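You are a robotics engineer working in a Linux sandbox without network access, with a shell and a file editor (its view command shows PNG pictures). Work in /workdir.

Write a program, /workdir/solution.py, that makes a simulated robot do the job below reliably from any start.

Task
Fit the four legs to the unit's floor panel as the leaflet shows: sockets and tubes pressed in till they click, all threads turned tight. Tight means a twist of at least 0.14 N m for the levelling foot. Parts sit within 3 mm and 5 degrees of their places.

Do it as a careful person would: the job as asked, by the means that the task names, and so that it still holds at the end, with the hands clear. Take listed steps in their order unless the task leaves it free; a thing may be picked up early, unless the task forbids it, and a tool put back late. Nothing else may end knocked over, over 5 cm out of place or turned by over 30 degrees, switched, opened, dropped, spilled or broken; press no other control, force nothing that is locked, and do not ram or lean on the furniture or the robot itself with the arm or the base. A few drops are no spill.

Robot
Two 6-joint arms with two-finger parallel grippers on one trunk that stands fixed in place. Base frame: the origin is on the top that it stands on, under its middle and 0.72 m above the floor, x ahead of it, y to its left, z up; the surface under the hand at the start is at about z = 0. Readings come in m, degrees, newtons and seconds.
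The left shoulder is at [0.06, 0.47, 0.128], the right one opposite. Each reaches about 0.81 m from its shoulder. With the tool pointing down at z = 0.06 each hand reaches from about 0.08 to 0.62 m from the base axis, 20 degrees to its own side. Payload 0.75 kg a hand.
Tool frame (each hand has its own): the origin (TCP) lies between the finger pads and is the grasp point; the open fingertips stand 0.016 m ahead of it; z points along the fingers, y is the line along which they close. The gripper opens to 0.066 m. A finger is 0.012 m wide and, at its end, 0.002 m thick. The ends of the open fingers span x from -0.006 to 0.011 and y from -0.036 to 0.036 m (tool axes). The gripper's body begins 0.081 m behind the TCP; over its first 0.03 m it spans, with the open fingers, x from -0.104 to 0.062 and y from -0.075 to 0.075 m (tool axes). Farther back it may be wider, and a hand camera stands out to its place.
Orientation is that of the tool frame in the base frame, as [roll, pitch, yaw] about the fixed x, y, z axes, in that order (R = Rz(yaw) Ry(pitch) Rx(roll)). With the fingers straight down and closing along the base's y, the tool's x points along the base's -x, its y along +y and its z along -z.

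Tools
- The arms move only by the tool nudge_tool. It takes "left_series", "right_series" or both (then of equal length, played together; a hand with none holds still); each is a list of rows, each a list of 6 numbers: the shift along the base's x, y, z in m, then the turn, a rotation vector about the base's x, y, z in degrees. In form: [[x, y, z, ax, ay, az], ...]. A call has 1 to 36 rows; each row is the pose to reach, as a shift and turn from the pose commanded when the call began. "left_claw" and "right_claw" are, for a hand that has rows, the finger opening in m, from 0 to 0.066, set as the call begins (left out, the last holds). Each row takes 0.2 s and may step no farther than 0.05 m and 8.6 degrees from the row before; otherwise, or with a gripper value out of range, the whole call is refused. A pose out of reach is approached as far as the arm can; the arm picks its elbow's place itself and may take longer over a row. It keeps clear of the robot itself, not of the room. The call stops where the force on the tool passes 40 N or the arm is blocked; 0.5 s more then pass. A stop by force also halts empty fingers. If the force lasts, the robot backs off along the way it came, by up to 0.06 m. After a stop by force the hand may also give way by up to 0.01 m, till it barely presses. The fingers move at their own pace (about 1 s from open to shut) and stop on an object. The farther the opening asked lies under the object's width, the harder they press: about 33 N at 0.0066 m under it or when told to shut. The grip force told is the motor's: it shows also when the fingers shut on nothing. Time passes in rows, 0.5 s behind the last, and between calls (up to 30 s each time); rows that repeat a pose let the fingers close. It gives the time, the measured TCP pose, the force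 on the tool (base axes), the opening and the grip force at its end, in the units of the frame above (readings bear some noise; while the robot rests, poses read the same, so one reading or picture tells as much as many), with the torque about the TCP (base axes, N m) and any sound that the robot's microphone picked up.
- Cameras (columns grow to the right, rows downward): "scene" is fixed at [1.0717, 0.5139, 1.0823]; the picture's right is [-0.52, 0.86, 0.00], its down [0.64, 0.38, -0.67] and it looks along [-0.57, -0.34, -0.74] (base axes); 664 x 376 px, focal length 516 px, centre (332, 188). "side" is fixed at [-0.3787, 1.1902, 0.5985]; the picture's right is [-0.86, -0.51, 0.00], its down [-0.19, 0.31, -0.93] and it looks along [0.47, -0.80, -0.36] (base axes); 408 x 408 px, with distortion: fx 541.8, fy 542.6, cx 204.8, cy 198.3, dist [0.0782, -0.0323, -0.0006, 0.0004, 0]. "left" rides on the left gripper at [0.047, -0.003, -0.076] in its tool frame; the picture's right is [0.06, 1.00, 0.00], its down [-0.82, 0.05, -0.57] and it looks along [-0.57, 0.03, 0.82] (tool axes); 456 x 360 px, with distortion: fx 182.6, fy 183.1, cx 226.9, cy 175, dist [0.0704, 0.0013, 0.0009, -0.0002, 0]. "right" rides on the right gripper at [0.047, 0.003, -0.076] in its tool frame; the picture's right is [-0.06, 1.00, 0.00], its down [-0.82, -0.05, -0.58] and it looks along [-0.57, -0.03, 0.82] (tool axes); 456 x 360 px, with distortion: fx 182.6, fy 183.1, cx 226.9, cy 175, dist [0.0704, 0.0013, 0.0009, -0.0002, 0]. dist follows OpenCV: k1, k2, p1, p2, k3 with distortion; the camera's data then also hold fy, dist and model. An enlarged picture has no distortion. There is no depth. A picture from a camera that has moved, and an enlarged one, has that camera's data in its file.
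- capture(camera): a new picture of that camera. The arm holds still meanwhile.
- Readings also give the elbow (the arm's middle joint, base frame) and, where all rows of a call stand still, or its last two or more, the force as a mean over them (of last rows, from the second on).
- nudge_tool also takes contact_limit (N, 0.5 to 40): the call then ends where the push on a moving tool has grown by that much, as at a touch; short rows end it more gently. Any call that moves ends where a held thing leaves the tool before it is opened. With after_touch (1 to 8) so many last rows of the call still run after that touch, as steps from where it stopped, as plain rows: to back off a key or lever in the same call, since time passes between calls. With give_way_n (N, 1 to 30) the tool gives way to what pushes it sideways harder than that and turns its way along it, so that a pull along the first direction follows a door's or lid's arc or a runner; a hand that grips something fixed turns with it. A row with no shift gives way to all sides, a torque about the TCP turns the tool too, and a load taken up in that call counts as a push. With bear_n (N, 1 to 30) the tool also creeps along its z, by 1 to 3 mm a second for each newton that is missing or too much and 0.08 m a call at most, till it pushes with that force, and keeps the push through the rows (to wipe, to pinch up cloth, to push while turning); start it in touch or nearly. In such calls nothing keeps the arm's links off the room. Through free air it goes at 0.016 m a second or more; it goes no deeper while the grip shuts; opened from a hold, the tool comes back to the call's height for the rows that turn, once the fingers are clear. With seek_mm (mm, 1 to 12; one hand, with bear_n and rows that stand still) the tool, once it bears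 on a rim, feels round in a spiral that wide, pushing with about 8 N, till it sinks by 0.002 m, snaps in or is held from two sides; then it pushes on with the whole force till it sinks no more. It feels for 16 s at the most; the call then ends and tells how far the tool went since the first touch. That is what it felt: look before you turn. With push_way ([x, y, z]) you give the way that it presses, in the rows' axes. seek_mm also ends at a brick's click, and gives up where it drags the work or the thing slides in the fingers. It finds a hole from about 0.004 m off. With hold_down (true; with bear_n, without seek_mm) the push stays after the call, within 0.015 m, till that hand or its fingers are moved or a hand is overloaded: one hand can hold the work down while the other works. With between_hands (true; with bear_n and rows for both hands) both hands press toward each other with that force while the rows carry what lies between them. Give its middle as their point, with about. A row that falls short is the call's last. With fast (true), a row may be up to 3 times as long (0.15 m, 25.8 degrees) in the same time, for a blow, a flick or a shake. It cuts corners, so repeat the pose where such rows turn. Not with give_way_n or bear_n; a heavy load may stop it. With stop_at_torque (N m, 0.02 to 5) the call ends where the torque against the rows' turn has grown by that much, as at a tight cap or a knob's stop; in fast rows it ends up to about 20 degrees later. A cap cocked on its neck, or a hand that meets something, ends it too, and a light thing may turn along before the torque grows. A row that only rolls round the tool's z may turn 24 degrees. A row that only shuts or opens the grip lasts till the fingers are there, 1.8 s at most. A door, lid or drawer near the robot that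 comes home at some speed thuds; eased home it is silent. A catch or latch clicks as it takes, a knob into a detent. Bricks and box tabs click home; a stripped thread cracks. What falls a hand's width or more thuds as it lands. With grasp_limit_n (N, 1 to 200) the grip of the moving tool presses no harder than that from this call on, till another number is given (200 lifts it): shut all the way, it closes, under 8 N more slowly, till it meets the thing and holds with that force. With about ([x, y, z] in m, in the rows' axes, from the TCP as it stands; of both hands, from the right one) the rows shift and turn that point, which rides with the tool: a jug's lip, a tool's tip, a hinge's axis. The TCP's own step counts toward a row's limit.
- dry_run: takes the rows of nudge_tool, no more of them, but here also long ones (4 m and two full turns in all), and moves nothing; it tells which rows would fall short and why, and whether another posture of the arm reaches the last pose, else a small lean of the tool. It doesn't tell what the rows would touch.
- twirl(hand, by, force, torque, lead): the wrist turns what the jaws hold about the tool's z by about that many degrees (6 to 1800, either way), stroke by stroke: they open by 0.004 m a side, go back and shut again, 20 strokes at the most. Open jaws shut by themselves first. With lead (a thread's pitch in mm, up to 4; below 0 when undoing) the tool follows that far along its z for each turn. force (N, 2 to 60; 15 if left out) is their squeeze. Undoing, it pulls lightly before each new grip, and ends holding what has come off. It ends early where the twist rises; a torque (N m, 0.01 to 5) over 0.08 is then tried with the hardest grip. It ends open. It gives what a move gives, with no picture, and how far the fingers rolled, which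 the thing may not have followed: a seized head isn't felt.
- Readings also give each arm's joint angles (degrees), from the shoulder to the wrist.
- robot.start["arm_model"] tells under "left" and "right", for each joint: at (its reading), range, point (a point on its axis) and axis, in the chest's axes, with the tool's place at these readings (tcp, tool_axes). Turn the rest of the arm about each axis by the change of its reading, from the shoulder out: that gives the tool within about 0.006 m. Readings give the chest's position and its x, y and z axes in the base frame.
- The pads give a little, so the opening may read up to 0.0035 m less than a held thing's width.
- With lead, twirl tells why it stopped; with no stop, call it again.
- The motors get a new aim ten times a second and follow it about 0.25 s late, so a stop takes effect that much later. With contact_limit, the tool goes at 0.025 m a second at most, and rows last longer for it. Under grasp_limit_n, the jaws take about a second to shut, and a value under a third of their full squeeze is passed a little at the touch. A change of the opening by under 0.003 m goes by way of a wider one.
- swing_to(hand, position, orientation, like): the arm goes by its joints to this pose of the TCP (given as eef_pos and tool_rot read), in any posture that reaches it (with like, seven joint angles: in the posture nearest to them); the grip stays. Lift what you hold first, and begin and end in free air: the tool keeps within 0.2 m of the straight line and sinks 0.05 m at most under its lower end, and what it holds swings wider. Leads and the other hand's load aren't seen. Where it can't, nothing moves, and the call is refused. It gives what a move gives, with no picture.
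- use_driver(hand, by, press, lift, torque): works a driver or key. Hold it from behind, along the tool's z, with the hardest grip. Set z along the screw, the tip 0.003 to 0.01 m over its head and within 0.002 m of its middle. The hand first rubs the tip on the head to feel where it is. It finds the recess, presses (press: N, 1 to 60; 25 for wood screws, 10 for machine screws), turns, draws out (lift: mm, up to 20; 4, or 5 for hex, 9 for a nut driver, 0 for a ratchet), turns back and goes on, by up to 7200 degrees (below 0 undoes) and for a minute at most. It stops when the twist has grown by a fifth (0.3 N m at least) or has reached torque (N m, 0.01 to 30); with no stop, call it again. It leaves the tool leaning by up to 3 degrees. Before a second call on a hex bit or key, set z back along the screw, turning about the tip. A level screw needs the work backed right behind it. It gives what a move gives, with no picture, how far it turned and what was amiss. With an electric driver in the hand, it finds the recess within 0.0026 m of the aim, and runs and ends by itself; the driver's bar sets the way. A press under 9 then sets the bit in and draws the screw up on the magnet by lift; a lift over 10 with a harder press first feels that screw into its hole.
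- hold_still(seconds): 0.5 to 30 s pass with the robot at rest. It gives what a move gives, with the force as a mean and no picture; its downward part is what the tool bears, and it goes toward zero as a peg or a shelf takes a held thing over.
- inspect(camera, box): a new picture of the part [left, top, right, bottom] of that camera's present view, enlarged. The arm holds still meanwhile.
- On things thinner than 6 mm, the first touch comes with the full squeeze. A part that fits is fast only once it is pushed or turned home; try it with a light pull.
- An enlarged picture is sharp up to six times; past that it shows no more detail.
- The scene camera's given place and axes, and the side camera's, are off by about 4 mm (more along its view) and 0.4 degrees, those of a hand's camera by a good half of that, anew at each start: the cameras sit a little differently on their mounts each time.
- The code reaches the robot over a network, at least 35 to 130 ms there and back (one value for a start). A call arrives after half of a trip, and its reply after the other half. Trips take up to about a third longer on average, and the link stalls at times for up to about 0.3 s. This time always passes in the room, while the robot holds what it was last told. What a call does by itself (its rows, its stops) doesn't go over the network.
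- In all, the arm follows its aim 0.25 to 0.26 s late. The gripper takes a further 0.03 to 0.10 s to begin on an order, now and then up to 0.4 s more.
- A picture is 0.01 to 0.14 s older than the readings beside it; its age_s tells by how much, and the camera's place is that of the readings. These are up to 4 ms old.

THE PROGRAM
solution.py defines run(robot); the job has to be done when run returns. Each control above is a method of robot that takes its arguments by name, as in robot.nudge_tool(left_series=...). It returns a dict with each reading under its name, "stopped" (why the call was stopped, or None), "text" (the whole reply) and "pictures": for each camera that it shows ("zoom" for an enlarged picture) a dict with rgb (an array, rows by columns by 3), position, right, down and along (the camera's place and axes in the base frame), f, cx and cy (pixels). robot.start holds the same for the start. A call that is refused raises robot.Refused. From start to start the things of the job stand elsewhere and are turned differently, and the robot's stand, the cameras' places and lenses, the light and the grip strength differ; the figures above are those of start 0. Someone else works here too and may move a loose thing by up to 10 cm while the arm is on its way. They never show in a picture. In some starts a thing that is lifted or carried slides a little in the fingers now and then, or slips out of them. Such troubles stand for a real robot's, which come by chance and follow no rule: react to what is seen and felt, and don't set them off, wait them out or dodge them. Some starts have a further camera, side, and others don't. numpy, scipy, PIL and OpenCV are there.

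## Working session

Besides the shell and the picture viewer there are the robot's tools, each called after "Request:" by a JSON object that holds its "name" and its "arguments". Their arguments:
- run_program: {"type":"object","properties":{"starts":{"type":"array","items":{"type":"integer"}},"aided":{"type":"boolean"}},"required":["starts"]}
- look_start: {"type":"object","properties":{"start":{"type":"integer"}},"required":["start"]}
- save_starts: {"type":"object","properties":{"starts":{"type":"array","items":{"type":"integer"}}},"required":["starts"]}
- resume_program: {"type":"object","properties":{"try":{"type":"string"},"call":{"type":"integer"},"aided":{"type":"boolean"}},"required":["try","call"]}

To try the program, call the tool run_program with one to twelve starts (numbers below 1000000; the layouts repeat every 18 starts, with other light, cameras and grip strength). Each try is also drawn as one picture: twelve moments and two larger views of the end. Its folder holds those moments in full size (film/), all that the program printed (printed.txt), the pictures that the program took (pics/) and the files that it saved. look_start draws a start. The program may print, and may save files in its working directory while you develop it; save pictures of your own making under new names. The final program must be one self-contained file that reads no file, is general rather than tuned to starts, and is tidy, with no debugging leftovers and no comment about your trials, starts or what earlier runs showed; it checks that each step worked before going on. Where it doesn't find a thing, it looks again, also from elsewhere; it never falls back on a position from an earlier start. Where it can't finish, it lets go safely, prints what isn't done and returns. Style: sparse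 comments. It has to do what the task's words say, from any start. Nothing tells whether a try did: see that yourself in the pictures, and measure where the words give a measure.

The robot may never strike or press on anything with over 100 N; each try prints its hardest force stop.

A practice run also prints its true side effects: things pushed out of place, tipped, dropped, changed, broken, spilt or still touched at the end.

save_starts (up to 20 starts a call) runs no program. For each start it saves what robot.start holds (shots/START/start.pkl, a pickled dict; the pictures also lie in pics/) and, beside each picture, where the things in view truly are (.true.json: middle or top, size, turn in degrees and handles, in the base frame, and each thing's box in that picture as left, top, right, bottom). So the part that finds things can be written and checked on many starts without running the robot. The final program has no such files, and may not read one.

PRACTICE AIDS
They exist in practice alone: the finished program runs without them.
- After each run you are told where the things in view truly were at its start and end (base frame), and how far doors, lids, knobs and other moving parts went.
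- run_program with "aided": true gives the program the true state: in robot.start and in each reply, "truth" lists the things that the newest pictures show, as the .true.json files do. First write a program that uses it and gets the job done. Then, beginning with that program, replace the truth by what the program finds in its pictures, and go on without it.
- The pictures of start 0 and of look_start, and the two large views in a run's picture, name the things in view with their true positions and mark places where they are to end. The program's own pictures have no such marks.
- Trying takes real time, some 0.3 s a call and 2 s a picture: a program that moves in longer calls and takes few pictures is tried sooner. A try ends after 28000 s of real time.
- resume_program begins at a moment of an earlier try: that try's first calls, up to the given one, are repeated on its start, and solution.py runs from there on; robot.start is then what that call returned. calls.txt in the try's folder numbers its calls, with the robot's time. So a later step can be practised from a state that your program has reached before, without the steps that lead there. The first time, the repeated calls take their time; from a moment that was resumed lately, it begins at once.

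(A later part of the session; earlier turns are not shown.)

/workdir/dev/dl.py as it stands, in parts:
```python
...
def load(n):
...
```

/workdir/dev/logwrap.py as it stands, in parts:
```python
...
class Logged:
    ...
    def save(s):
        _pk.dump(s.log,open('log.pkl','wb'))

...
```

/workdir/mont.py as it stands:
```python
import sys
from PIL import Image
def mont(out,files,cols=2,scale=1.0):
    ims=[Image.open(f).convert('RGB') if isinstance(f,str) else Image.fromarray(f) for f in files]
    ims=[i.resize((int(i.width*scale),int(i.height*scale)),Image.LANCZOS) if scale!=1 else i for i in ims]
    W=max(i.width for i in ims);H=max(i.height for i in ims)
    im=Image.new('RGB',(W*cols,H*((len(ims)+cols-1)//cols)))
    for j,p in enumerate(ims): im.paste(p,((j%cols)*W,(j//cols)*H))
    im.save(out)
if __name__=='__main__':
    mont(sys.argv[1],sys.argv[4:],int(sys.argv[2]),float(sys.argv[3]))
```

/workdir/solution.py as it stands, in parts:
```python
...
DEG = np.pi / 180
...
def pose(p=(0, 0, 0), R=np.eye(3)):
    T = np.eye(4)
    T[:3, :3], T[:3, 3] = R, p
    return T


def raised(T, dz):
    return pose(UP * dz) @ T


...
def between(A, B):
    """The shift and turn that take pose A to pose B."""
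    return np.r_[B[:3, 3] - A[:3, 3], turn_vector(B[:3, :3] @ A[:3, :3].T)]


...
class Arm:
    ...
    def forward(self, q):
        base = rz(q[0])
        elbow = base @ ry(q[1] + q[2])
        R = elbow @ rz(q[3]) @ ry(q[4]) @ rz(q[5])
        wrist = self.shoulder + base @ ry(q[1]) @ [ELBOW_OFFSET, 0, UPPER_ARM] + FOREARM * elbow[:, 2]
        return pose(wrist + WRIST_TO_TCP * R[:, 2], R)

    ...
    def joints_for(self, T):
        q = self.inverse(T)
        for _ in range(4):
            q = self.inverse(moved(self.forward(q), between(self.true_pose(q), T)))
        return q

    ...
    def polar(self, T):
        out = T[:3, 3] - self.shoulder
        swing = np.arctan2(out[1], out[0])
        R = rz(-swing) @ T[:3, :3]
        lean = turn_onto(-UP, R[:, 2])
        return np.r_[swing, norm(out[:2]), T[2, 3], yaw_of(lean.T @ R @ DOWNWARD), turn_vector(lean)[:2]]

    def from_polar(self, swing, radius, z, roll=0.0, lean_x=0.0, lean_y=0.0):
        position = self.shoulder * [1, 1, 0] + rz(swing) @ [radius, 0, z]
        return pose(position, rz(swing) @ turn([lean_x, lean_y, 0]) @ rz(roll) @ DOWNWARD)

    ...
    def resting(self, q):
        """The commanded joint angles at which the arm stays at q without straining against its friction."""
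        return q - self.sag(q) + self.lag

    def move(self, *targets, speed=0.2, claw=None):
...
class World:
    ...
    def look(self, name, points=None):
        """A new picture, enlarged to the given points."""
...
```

View /tmp/f.png

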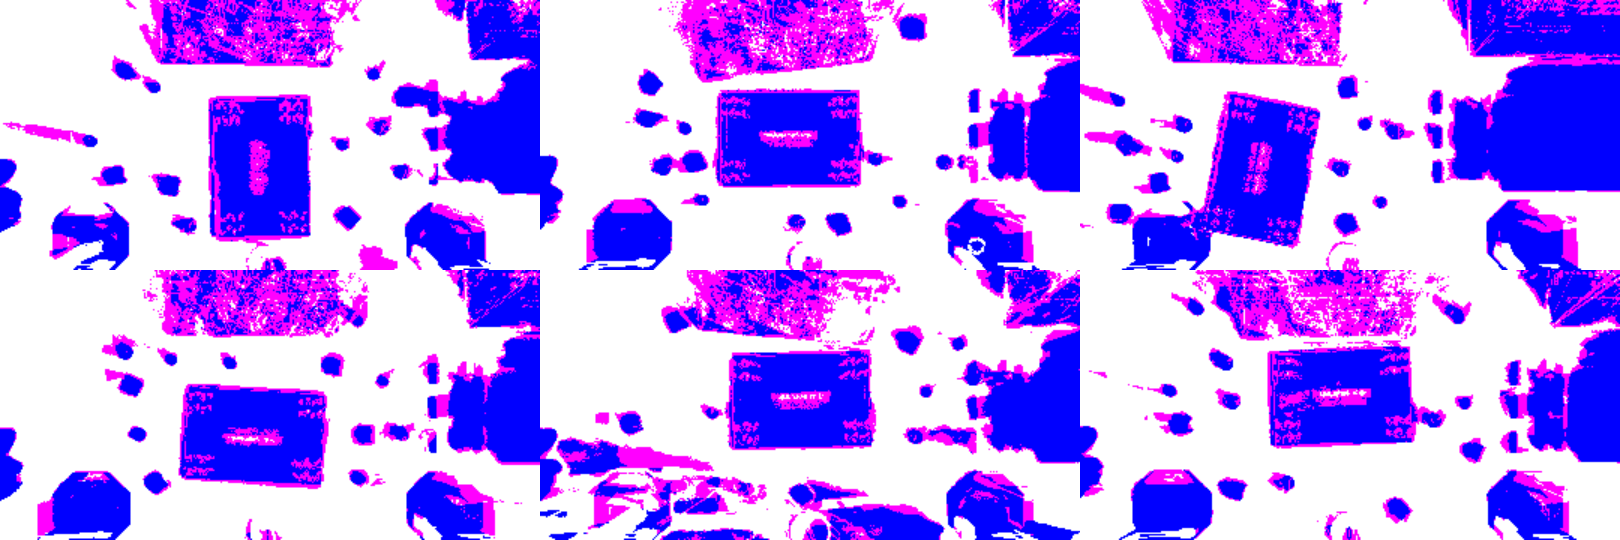

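```bash
cd /workdir; cat > dev/e8.py <<'E'
def main(robot):
    W=World(robot); a=W.arms['left']; a.move(a.from_polar(-.5,.3,.26))
    texts={}
    def dry(T):
        c=a.forward(a.resting(a.joints_for(T))); rows=[(between(a.command,x)/[1,1,1,DEG,DEG,DEG]).tolist() for x in(raised(c,.1),c)]
        r=robot.dry_run(left_series=rows); t=r['text']; ok='every row is in reach' in t
        if not ok: texts[''.join(ch for ch in t if not ch.isdigit())]=t
        return ok
    for name,p in(('pole',(.10,.03)),('pole',(.06,.08)),('pole',(.04,.13)),('pole',(.12,0)),('base',(.18,.47)),('base',(.21,.47)),('base',(.24,.47))):
        for z in(.035,.13):
            sw,r=a.polar(pose([*p,0]))[:2]
            print(name,p,z,''.join('.' if dry(a.from_polar(sw,r,z,roll*DEG)) else 'X' for roll in range(-120,121,20)))
    for t in list(texts.values())[:5]: print(t[:700])
    a.move(a.from_polar(-1.2,.36,.1,0)); W.look('left'); W.look('scene',np.array([[0,0,0],[.3,.2,.4],[.3,.2,0],[0,-.1,.4]]))
def run(robot):
    robot=Logged(robot)
    try: main(robot)
    finally: robot.save()
E
cat src/*.py dev/logwrap.py dev/e8.py > solution.py; cd dev; python3 -c "
from dl import *
L=load('/workdir/runs/010_start9')
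for n,(nm,k,r) in enumerate(L):
    for t in r.get('truth',[]):
        if t['centre'][1]>.54: print(n,t['centre'],t['tilt'],end='; ')
"
```

```text
0 [0.152, 0.551, 0.055] 1; 1 [0.152, 0.552, 0.055] 1; 2 [0.152, 0.552, 0.055] 1; 3 [0.152, 0.552, 0.055] 1; 4 [0.166, 0.562, 0.046] 1; 5 [0.167, 0.563, 0.045] 0; 6 [0.167, 0.563, 0.045] 0; 7 [0.167, 0.563, 0.045] 0; 8 [0.167, 0.563, 0.045] 0; 9 [0.167, 0.563, 0.045] 0; 10 [0.167, 0.563, 0.045] 0; 11 [0.167, 0.563, 0.045] 0; 12 [0.167, 0.563, 0.045] 0; 13 [0.167, 0.563, 0.045] 0; 14 [0.167, 0.563, 0.045] 0; 15 [0.167, 0.563, 0.045] 0; 16 [0.167, 0.563, 0.045] 0; 17 [0.167, 0.563, 0.045] 0; 18 [0.167, 0.563, 0.045] 0; 19 [0.167, 0.563, 0.045] 0; 20 [0.167, 0.563, 0.045] 0; 21 [0.167, 0.563, 0.045] 0; 22 [0.167, 0.563, 0.045] 0; 23 [0.167, 0.563, 0.045] 0; 24 [0.167, 0.563, 0.045] 0; 25 [0.167, 0.563, 0.045] 0; 26 [0.167, 0.563, 0.045] 0; 27 [0.167, 0.563, 0.045] 0; 28 [0.167, 0.563, 0.045] 0; 29 [0.167, 0.563, 0.045] 0; 30 [0.167, 0.563, 0.045] 0; 31 [0.167, 0.563, 0.045] 0; 32 [0.167, 0.563, 0.045] 0; 33 [0.167, 0.563, 0.045] 0; 34 [0.167, 0.563, 0.045] 0; 35 [0.167, 0.563, 0.045] 0; 36 [0.167, 0.563, 0.045] 0; 37 [0.167, 0.563, 0.045] 0; 38 [0.167, 0.563, 0.045] 0; 39 [0.167, 0.563, 0.045] 0; 40 [0.167, 0.563, 0.045] 0; 41 [0.167, 0.563, 0.045] 0; 42 [0.167, 0.563, 0.045] 0; 43 [0.167, 0.563, 0.045] 0; 44 [0.167, 0.563, 0.045] 0; 45 [0.167, 0.563, 0.045] 0; 46 [0.167, 0.563, 0.045] 0; 47 [0.167, 0.563, 0.045] 0; 48 [0.167, 0.563, 0.045] 0; 49 [0.167, 0.563, 0.045] 0; 50 [0.167, 0.563, 0.045] 0; 51 [0.167, 0.563, 0.045] 0; 52 [0.167, 0.563, 0.045] 0; 53 [0.167, 0.563, 0.045] 0; 54 [0.167, 0.563, 0.045] 0; 55 [0.167, 0.563, 0.045] 0; 56 [0.167, 0.563, 0.045] 0; 57 [0.167, 0.563, 0.045] 0; 58 [0.167, 0.563, 0.045] 0; 59 [0.167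, 0.563, 0.045] 0; 60 [0.167, 0.563, 0.045] 0; 
```

Request:
{"name": "run_program", "arguments": {"starts": [17], "aided": true}}

```text
start 17: the program ran to its end; ended at 34 s after 187 calls; force stops 0; side effects: none; picture: runs/011_start17/film.png
truly, at the start (base frame, m): unit floor panel middle [0.315, -0.01, 0.009], turned -90.0 degrees; leg socket middle [0.387, 0.296, 0.02], turned -161.0 degrees; leg tube middle [0.496, 0.375, 0.045], turned -131.0 degrees; levelling foot middle [0.17, 0.256, 0.018], turned -18.0 degrees; leg socket middle [0.313, -0.364, 0.02], turned -73.0 degrees; leg tube middle [0.457, -0.284, 0.045], turned -69.0 degrees; levelling foot middle [0.216, -0.374, 0.018], turned -76.0 degrees; leg socket middle [0.395, 0.403, 0.02], turned 108.0 degrees; leg tube middle [0.265, 0.417, 0.045], turned 60.0 degrees; levelling foot middle [0.285, 0.267, 0.018], turned 47.0 degrees; leg socket middle [0.17, -0.281, 0.02], turned 94.0 degrees; leg tube middle [0.42, -0.387, 0.045], turned -111.0 degrees; levelling foot middle [0.291, -0.274, 0.018], turned 40.0 degrees; leaflet middle [0.616, -0.062, 0.092], turned -91.0 degrees; spoon rest middle [0.327, -0.488, 0.025], turned 0.0 degrees; spoon rest middle [0.419, -0.488, 0.025], turned 0.0 degrees
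truly, at the end (base frame, m): unit floor panel middle [0.315, -0.01, 0.009], turned -90.0 degrees; leg socket middle [0.387, 0.296, 0.02], turned -161.0 degrees; leg tube middle [0.496, 0.375, 0.045], turned -131.0 degrees; levelling foot middle [0.17, 0.256, 0.018], turned -18.0 degrees; leg socket middle [0.313, -0.364, 0.02], turned -73.0 degrees; leg tube middle [0.457, -0.284, 0.045], turned -69.0 degrees; levelling foot middle [0.216, -0.374, 0.018], turned -76.0 degrees; leg socket middle [0.395, 0.403, 0.02], turned 108.0 degrees; leg tube middle [0.265, 0.417, 0.045], turned 60.0 degrees; levelling foot middle [0.285, 0.267, 0.018], turned 47.0 degrees; leg socket middle [0.17, -0.281, 0.02], turned 94.0 degrees; leg tube middle [0.42, -0.387, 0.045], turned -111.0 degrees; levelling foot middle [0.291, -0.274, 0.018], turned 40.0 degrees; leaflet middle [0.616, -0.062, 0.092], turned -91.0 degrees; spoon rest middle [0.327, -0.488, 0.025], turned 0.0 degrees; spoon rest middle [0.419, -0.488, 0.025], turned 0.0 degrees
pole (0.1, 0.03) 0.035 ..X..........
pole (0.1, 0.03) 0.13 .............
pole (0.06, 0.08) 0.035 X..XX....X...
pole (0.06, 0.08) 0.13 X............
pole (0.04, 0.13) 0.035 X............
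pole (0.04, 0.13) 0.13 X............
pole (0.12, 0) 0.035 .............
pole (0.12, 0) 0.13 .............
base (0.18, 0.47) 0.035 XXXXXXXXXXXXX
base (0.18, 0.47) 0.13 .............
base (0.21, 0.47) 0.035 XXXXX..XXXXXX
base (0.21, 0.47) 0.13 .............
base (0.24, 0.47) 0.035 .............
base (0.24, 0.47) 0.13 .............
left hand would fall short: row 2 (row 2: the arm would meet the robot's body; short by 0.04 m and 0.0 degrees; no clear posture reaches the last pose from here; it does with the tool turned by [-15.0, 26.0, 0.0] degrees about the base axes)
left hand would fall short: row 1, 2 (row 1: joint 6 at its end (1 is at the shoulder); short by 0.11 m and 51.0 degrees; no clear posture reaches the last pose from here; it does with the tool turned by [-14.0, -4.0, 0.0] degrees about the base axes)
left hand would fall short: row 2 (row 2: the arm would meet the robot's body; short by 0.071 m and 0.0 degrees; no clear posture reaches the last pose from here; it does with the tool turned by [-15.0, -1.0, 0.0] degrees about the base axes)
left hand would fall short: row 1, 2 (row 1: joint 6 at its end (1 is at the shoulder); short by 0.098 m and 49.0 degrees; another posture of the arm reaches the last pose)
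left hand would fall short: row 2 (row 2: the arm would meet the robot's body; short by 0.066 m and 0.0 degrees; no clear posture reaches the last pose from here)
```

```bash
cd /workdir; ls runs/011_start17/pics; python3 mont.py /tmp/f.png 2 1.2 $(ls runs/011_start17/pics/*.png | tail -2) runs/011_start17/pics/000_side.png $(ls runs/007_start17/pics/*zoom.png | tail -1)
```

```text
000_left.json
000_left.png
000_right.json
000_right.png
000_scene.json
000_scene.png
000_side.json
000_side.png
192_left.json
192_left.png
193_zoom.json
193_zoom.png
```

View /tmp/f.png

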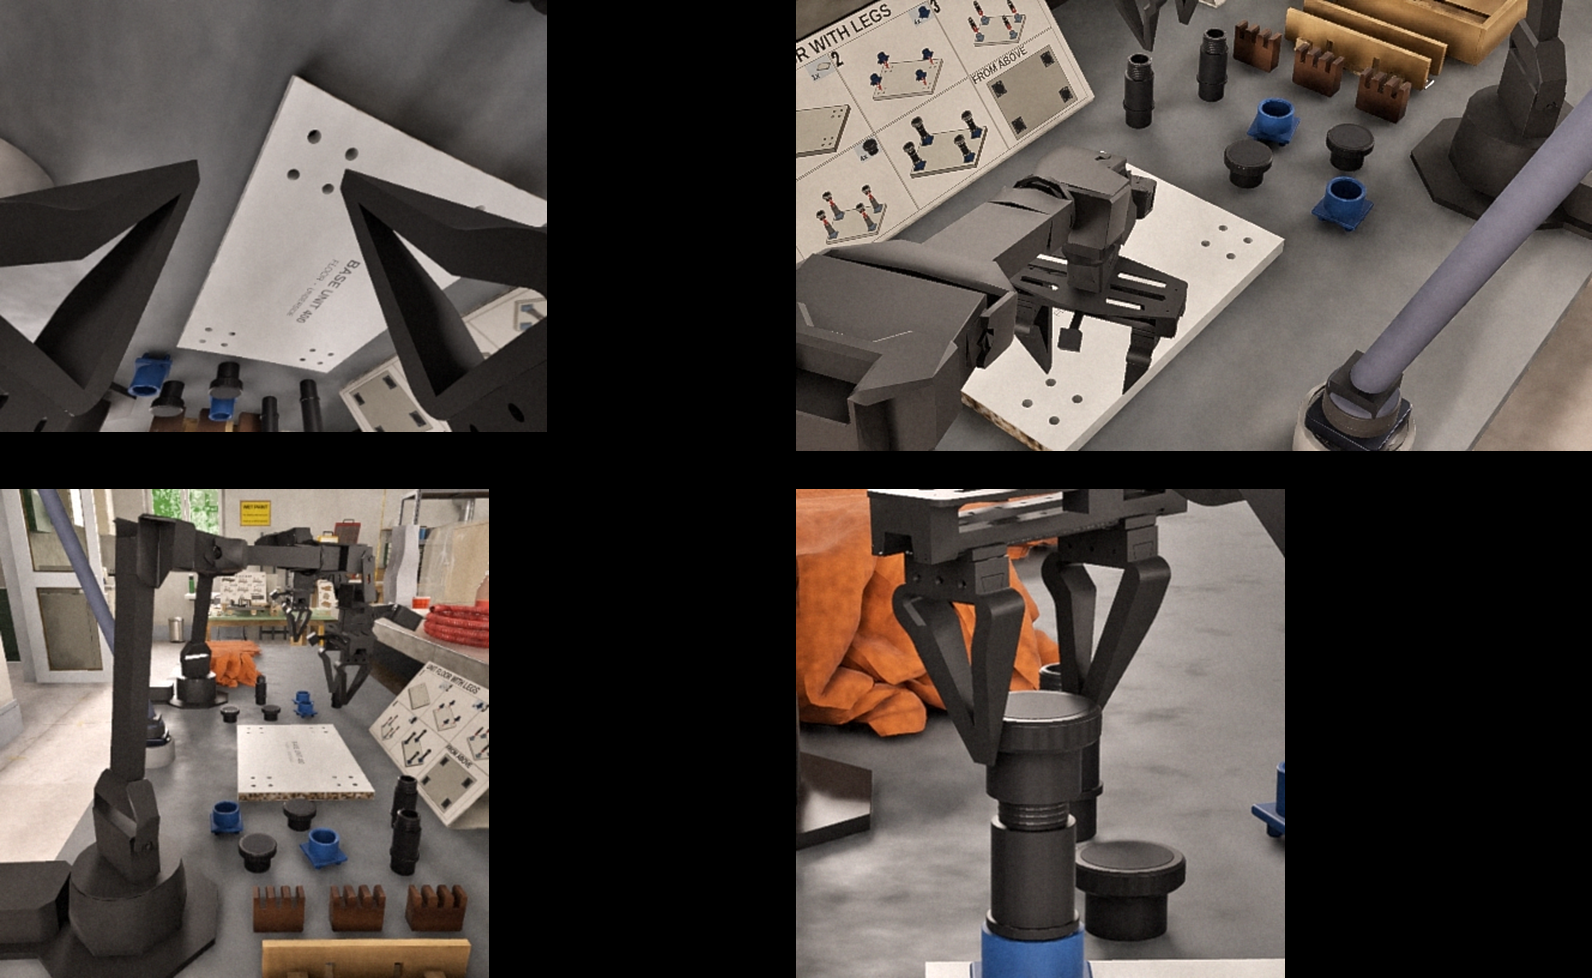

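```bash
cd /workdir; grep -E "push|relaxed|held" runs/007_start17/printed.txt | cut -c1-150; grep -E "turn|shut|open|set" runs/008_start17/printed.txt | cut -c1-175 | head -16
```

```text
16 socket held fit [-0.99 -0.2  -0.59 -0.02 -0.2   0.26] 204 1.0 [0.1  0.07 0.09 0.17 0.21 0.18]
17 socket held fit [-1.1   0.04 -0.21 -0.2  -0.21  0.29] 213 1.0 [0.06 0.05 0.05 0.11 0.12 0.11]
   held [ 1.51 -0.04 34.37] [  0.2   -0.25 -57.3 ]
21 push 0.008 3 [-0.07  1.15  8.88  0.17 -0.03 -0.01] [-1.2  0.3  8.1] [0.21 0.05 0.2 ] 0.0418 None []
22 push 0.006 6 [-0.01  1.24  5.98  0.16 -0.02  0.18] [-1.2  0.3  9.9] [ 0.01 -0.08  0.26] 0.0418 None []
23 push 0.004 10 [-0.13  1.08  4.67  0.06 -0.02  0.17] [-0.5 -0.7 15.2] [0.2  0.01 0.21] 0.0418 None []
24 push 0.002 14 [-0.05  0.98 -0.03  0.26 -0.01 -0.14] [ 1.2 -1.5 16.5] [0.15 0.06 0.07] 0.0418 None ['heard: snap']
relaxed [-0.05  0.88 -0.03  0.26 -0.01 -0.14] [ 0.6 -1.3  4.1]
37 tube held fit [-0.46 -0.22 -0.55 -0.05 -0.15  0.01] 132 0.9361702127659575 [0.09 0.09 0.05 0.07 0.07 2.21]
38 tube held fit [-0.55 -0.23 -0.53 -0.06 -0.27  1.45] 111 0.7872340425531915 [0.06 0.06 0.03 0.04 0.04 1.61]
   held [ 0.68 -0.15 46.36] [  0.24   0.08 -57.3 ]
42 push 0.02 2 [-0.17  0.83 17.67  0.63 -0.03 -0.09] [ 1.7 -0.3  3.1] [ 0.05  0.13 -0.06] 0.0335 None []
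43 push 0.015 3 [-0.56  0.99 14.84  0.33  0.17 -0.2 ] [-0.1 -1.2  2.7] [0.12 0.   0.11] 0.0335 None []
44 push 0.01 4 [-0.68  1.01  7.43  0.5   0.27 -0.03] [ 1.9 -0.9  2.7] [ 0.1   0.04 -0.08] 0.0335 None []
45 push 0.007 6 [-0.29  1.26  5.73  0.45  0.14 -0.04] [ 3.7 -6.5  1. ] [0.02 0.07 0.  ] 0.0335 None []
46 push 0.004 10 [-0.31  0.76  0.72  0.35  0.1   0.04] [-1.   0.6  9. ] [-0.2  -0.18  0.03] 0.0335 None ['heard: snap']
relaxed [-0.31  0.76  0.72  0.35  0.1   0.04] [ 1.  -1.5  3.8]
59 foot held fit [-1.41 -0.26 -0.21  0.58  0.97 -0.19] 134 1.0 [0.23 0.23 0.17 0.45 0.44 1.27]
60 foot held fit [-1.92 -0.39  0.32  1.02  1.17  0.56] 136 0.9927007299270073 [0.15 0.15 0.11 0.28 0.28 0.86]
   held [ 2.48 -0.28 33.09] [ -1.29   0.2  -57.29]
64 push 0.017 2 [-1.24  0.59 13.41  0.27  0.31 -0.01] [-0.9  2.4  0.2] [-0.12 -0.04 -0.06] 0.0535 None []
65 push 0.014 3 [-1.07  0.42 13.31 -0.02  0.17 -0.03] [ 2.3 -6.   2.9] [0.08 0.18 0.05] 0.0535 None []
66 push 0.012 4 [-0.42 -0.38 13.11 -0.16 -0.11 -0.13] [ 0.  -0.6 12.4] [0.08 0.21 0.  ] 0.0535 None []
64 set 86.5 [ 1.17 -0.79 46.55] [ 1.02 -0.79] q5 -16.9 cmd-q 0.00 [ 0.4 -0.6  7.9] [0.11 0.12 0.  ] 0.0535 27.6 []
65 open 88.5 [ 1.18 -0.28 46.65] [ 0.95 -0.58] q5 -16.9 cmd-q 0.00 [-1.6  2.6 -1.2] [-0.11  0.02 -0.01] 0.0659 0.2 []
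["left joints allow a turn about the tool's z of: [320.0, -20.0]"]
69 shut 96.2 [ 0.75  0.59 45.67] [-0.08  0.12] q5 -149.3 cmd-q -0.32 [-2.3  1.6  3.2] [-0.04 -0.04 -0.06] 0.054 10.2 []
70 turn 102.6 [ 0.95  0.39 43.37] [-0.04  0.28] q5 149.5 cmd-q 0.86 [ 0.2 -0.7  0. ] [0.02 0.07 0.12] 0.054 10.0 []
74 shut 110.0 [-0.28 -1.22 44.87] [ 0.29 -0.61] q5 -149.7 cmd-q 0.07 [ 4.4 -7.   0.2] [ 0.12  0.02 -0.02] 0.0535 10.5 []
75 turn 116.5 [-1.36  0.19 43.57] [ 0.08 -0.27] q5 149.9 cmd-q 0.51 [ 0.2 -2.2 -0.2] [-0.1  -0.17  0.1 ] 0.0535 10.7 []
79 shut 123.9 [ 0.1  -2.91 40.64] [-0.19 -0.08] q5 -149.5 cmd-q 0.02 [-4.4  6.6  0. ] [-0.16 -0.15  0.11] 0.0532 10.7 []
80 turn 128.7 [ 2.02 -1.42 40.06] [0.04 0.23] q5 149.9 cmd-q 0.66 [ 0.  -1.4  1.2] [ 0.26 -0.11  0.05] 0.0532 10.9 []
84 shut 136.2 [-0.36  0.49 39.87] [0.02 0.21] q5 -149.3 cmd-q -0.08 [ 4.2 -5.1  0.5] [ 0.12 -0.04 -0.02] 0.0537 10.7 []
85 turn 144.3 [-1.16  1.78 38.59] [0.2  0.12] q5 150.0 cmd-q 0.64 [ 3.9 -5.6  1.1] [ 0.3  -0.02  0.15] 0.0537 10.1 []
89 shut 152.2 [ 0.4  -0.21 36.65] [-0.1  -0.09] q5 -149.3 cmd-q -0.04 [-1.9  2.8  0. ] [-0.04  0.14 -0.05] 0.054 10.9 []
90 turn 158.6 [ 3.9   1.09 34.95] [-0.05  0.1 ] q5 90.8 cmd-q 59.91 [0.1 1.7 0.1] [-0.12 -0.04 -0.31] 0.054 10.0 ['stopped in row 18 (left hand): the torque grew by the amount
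```

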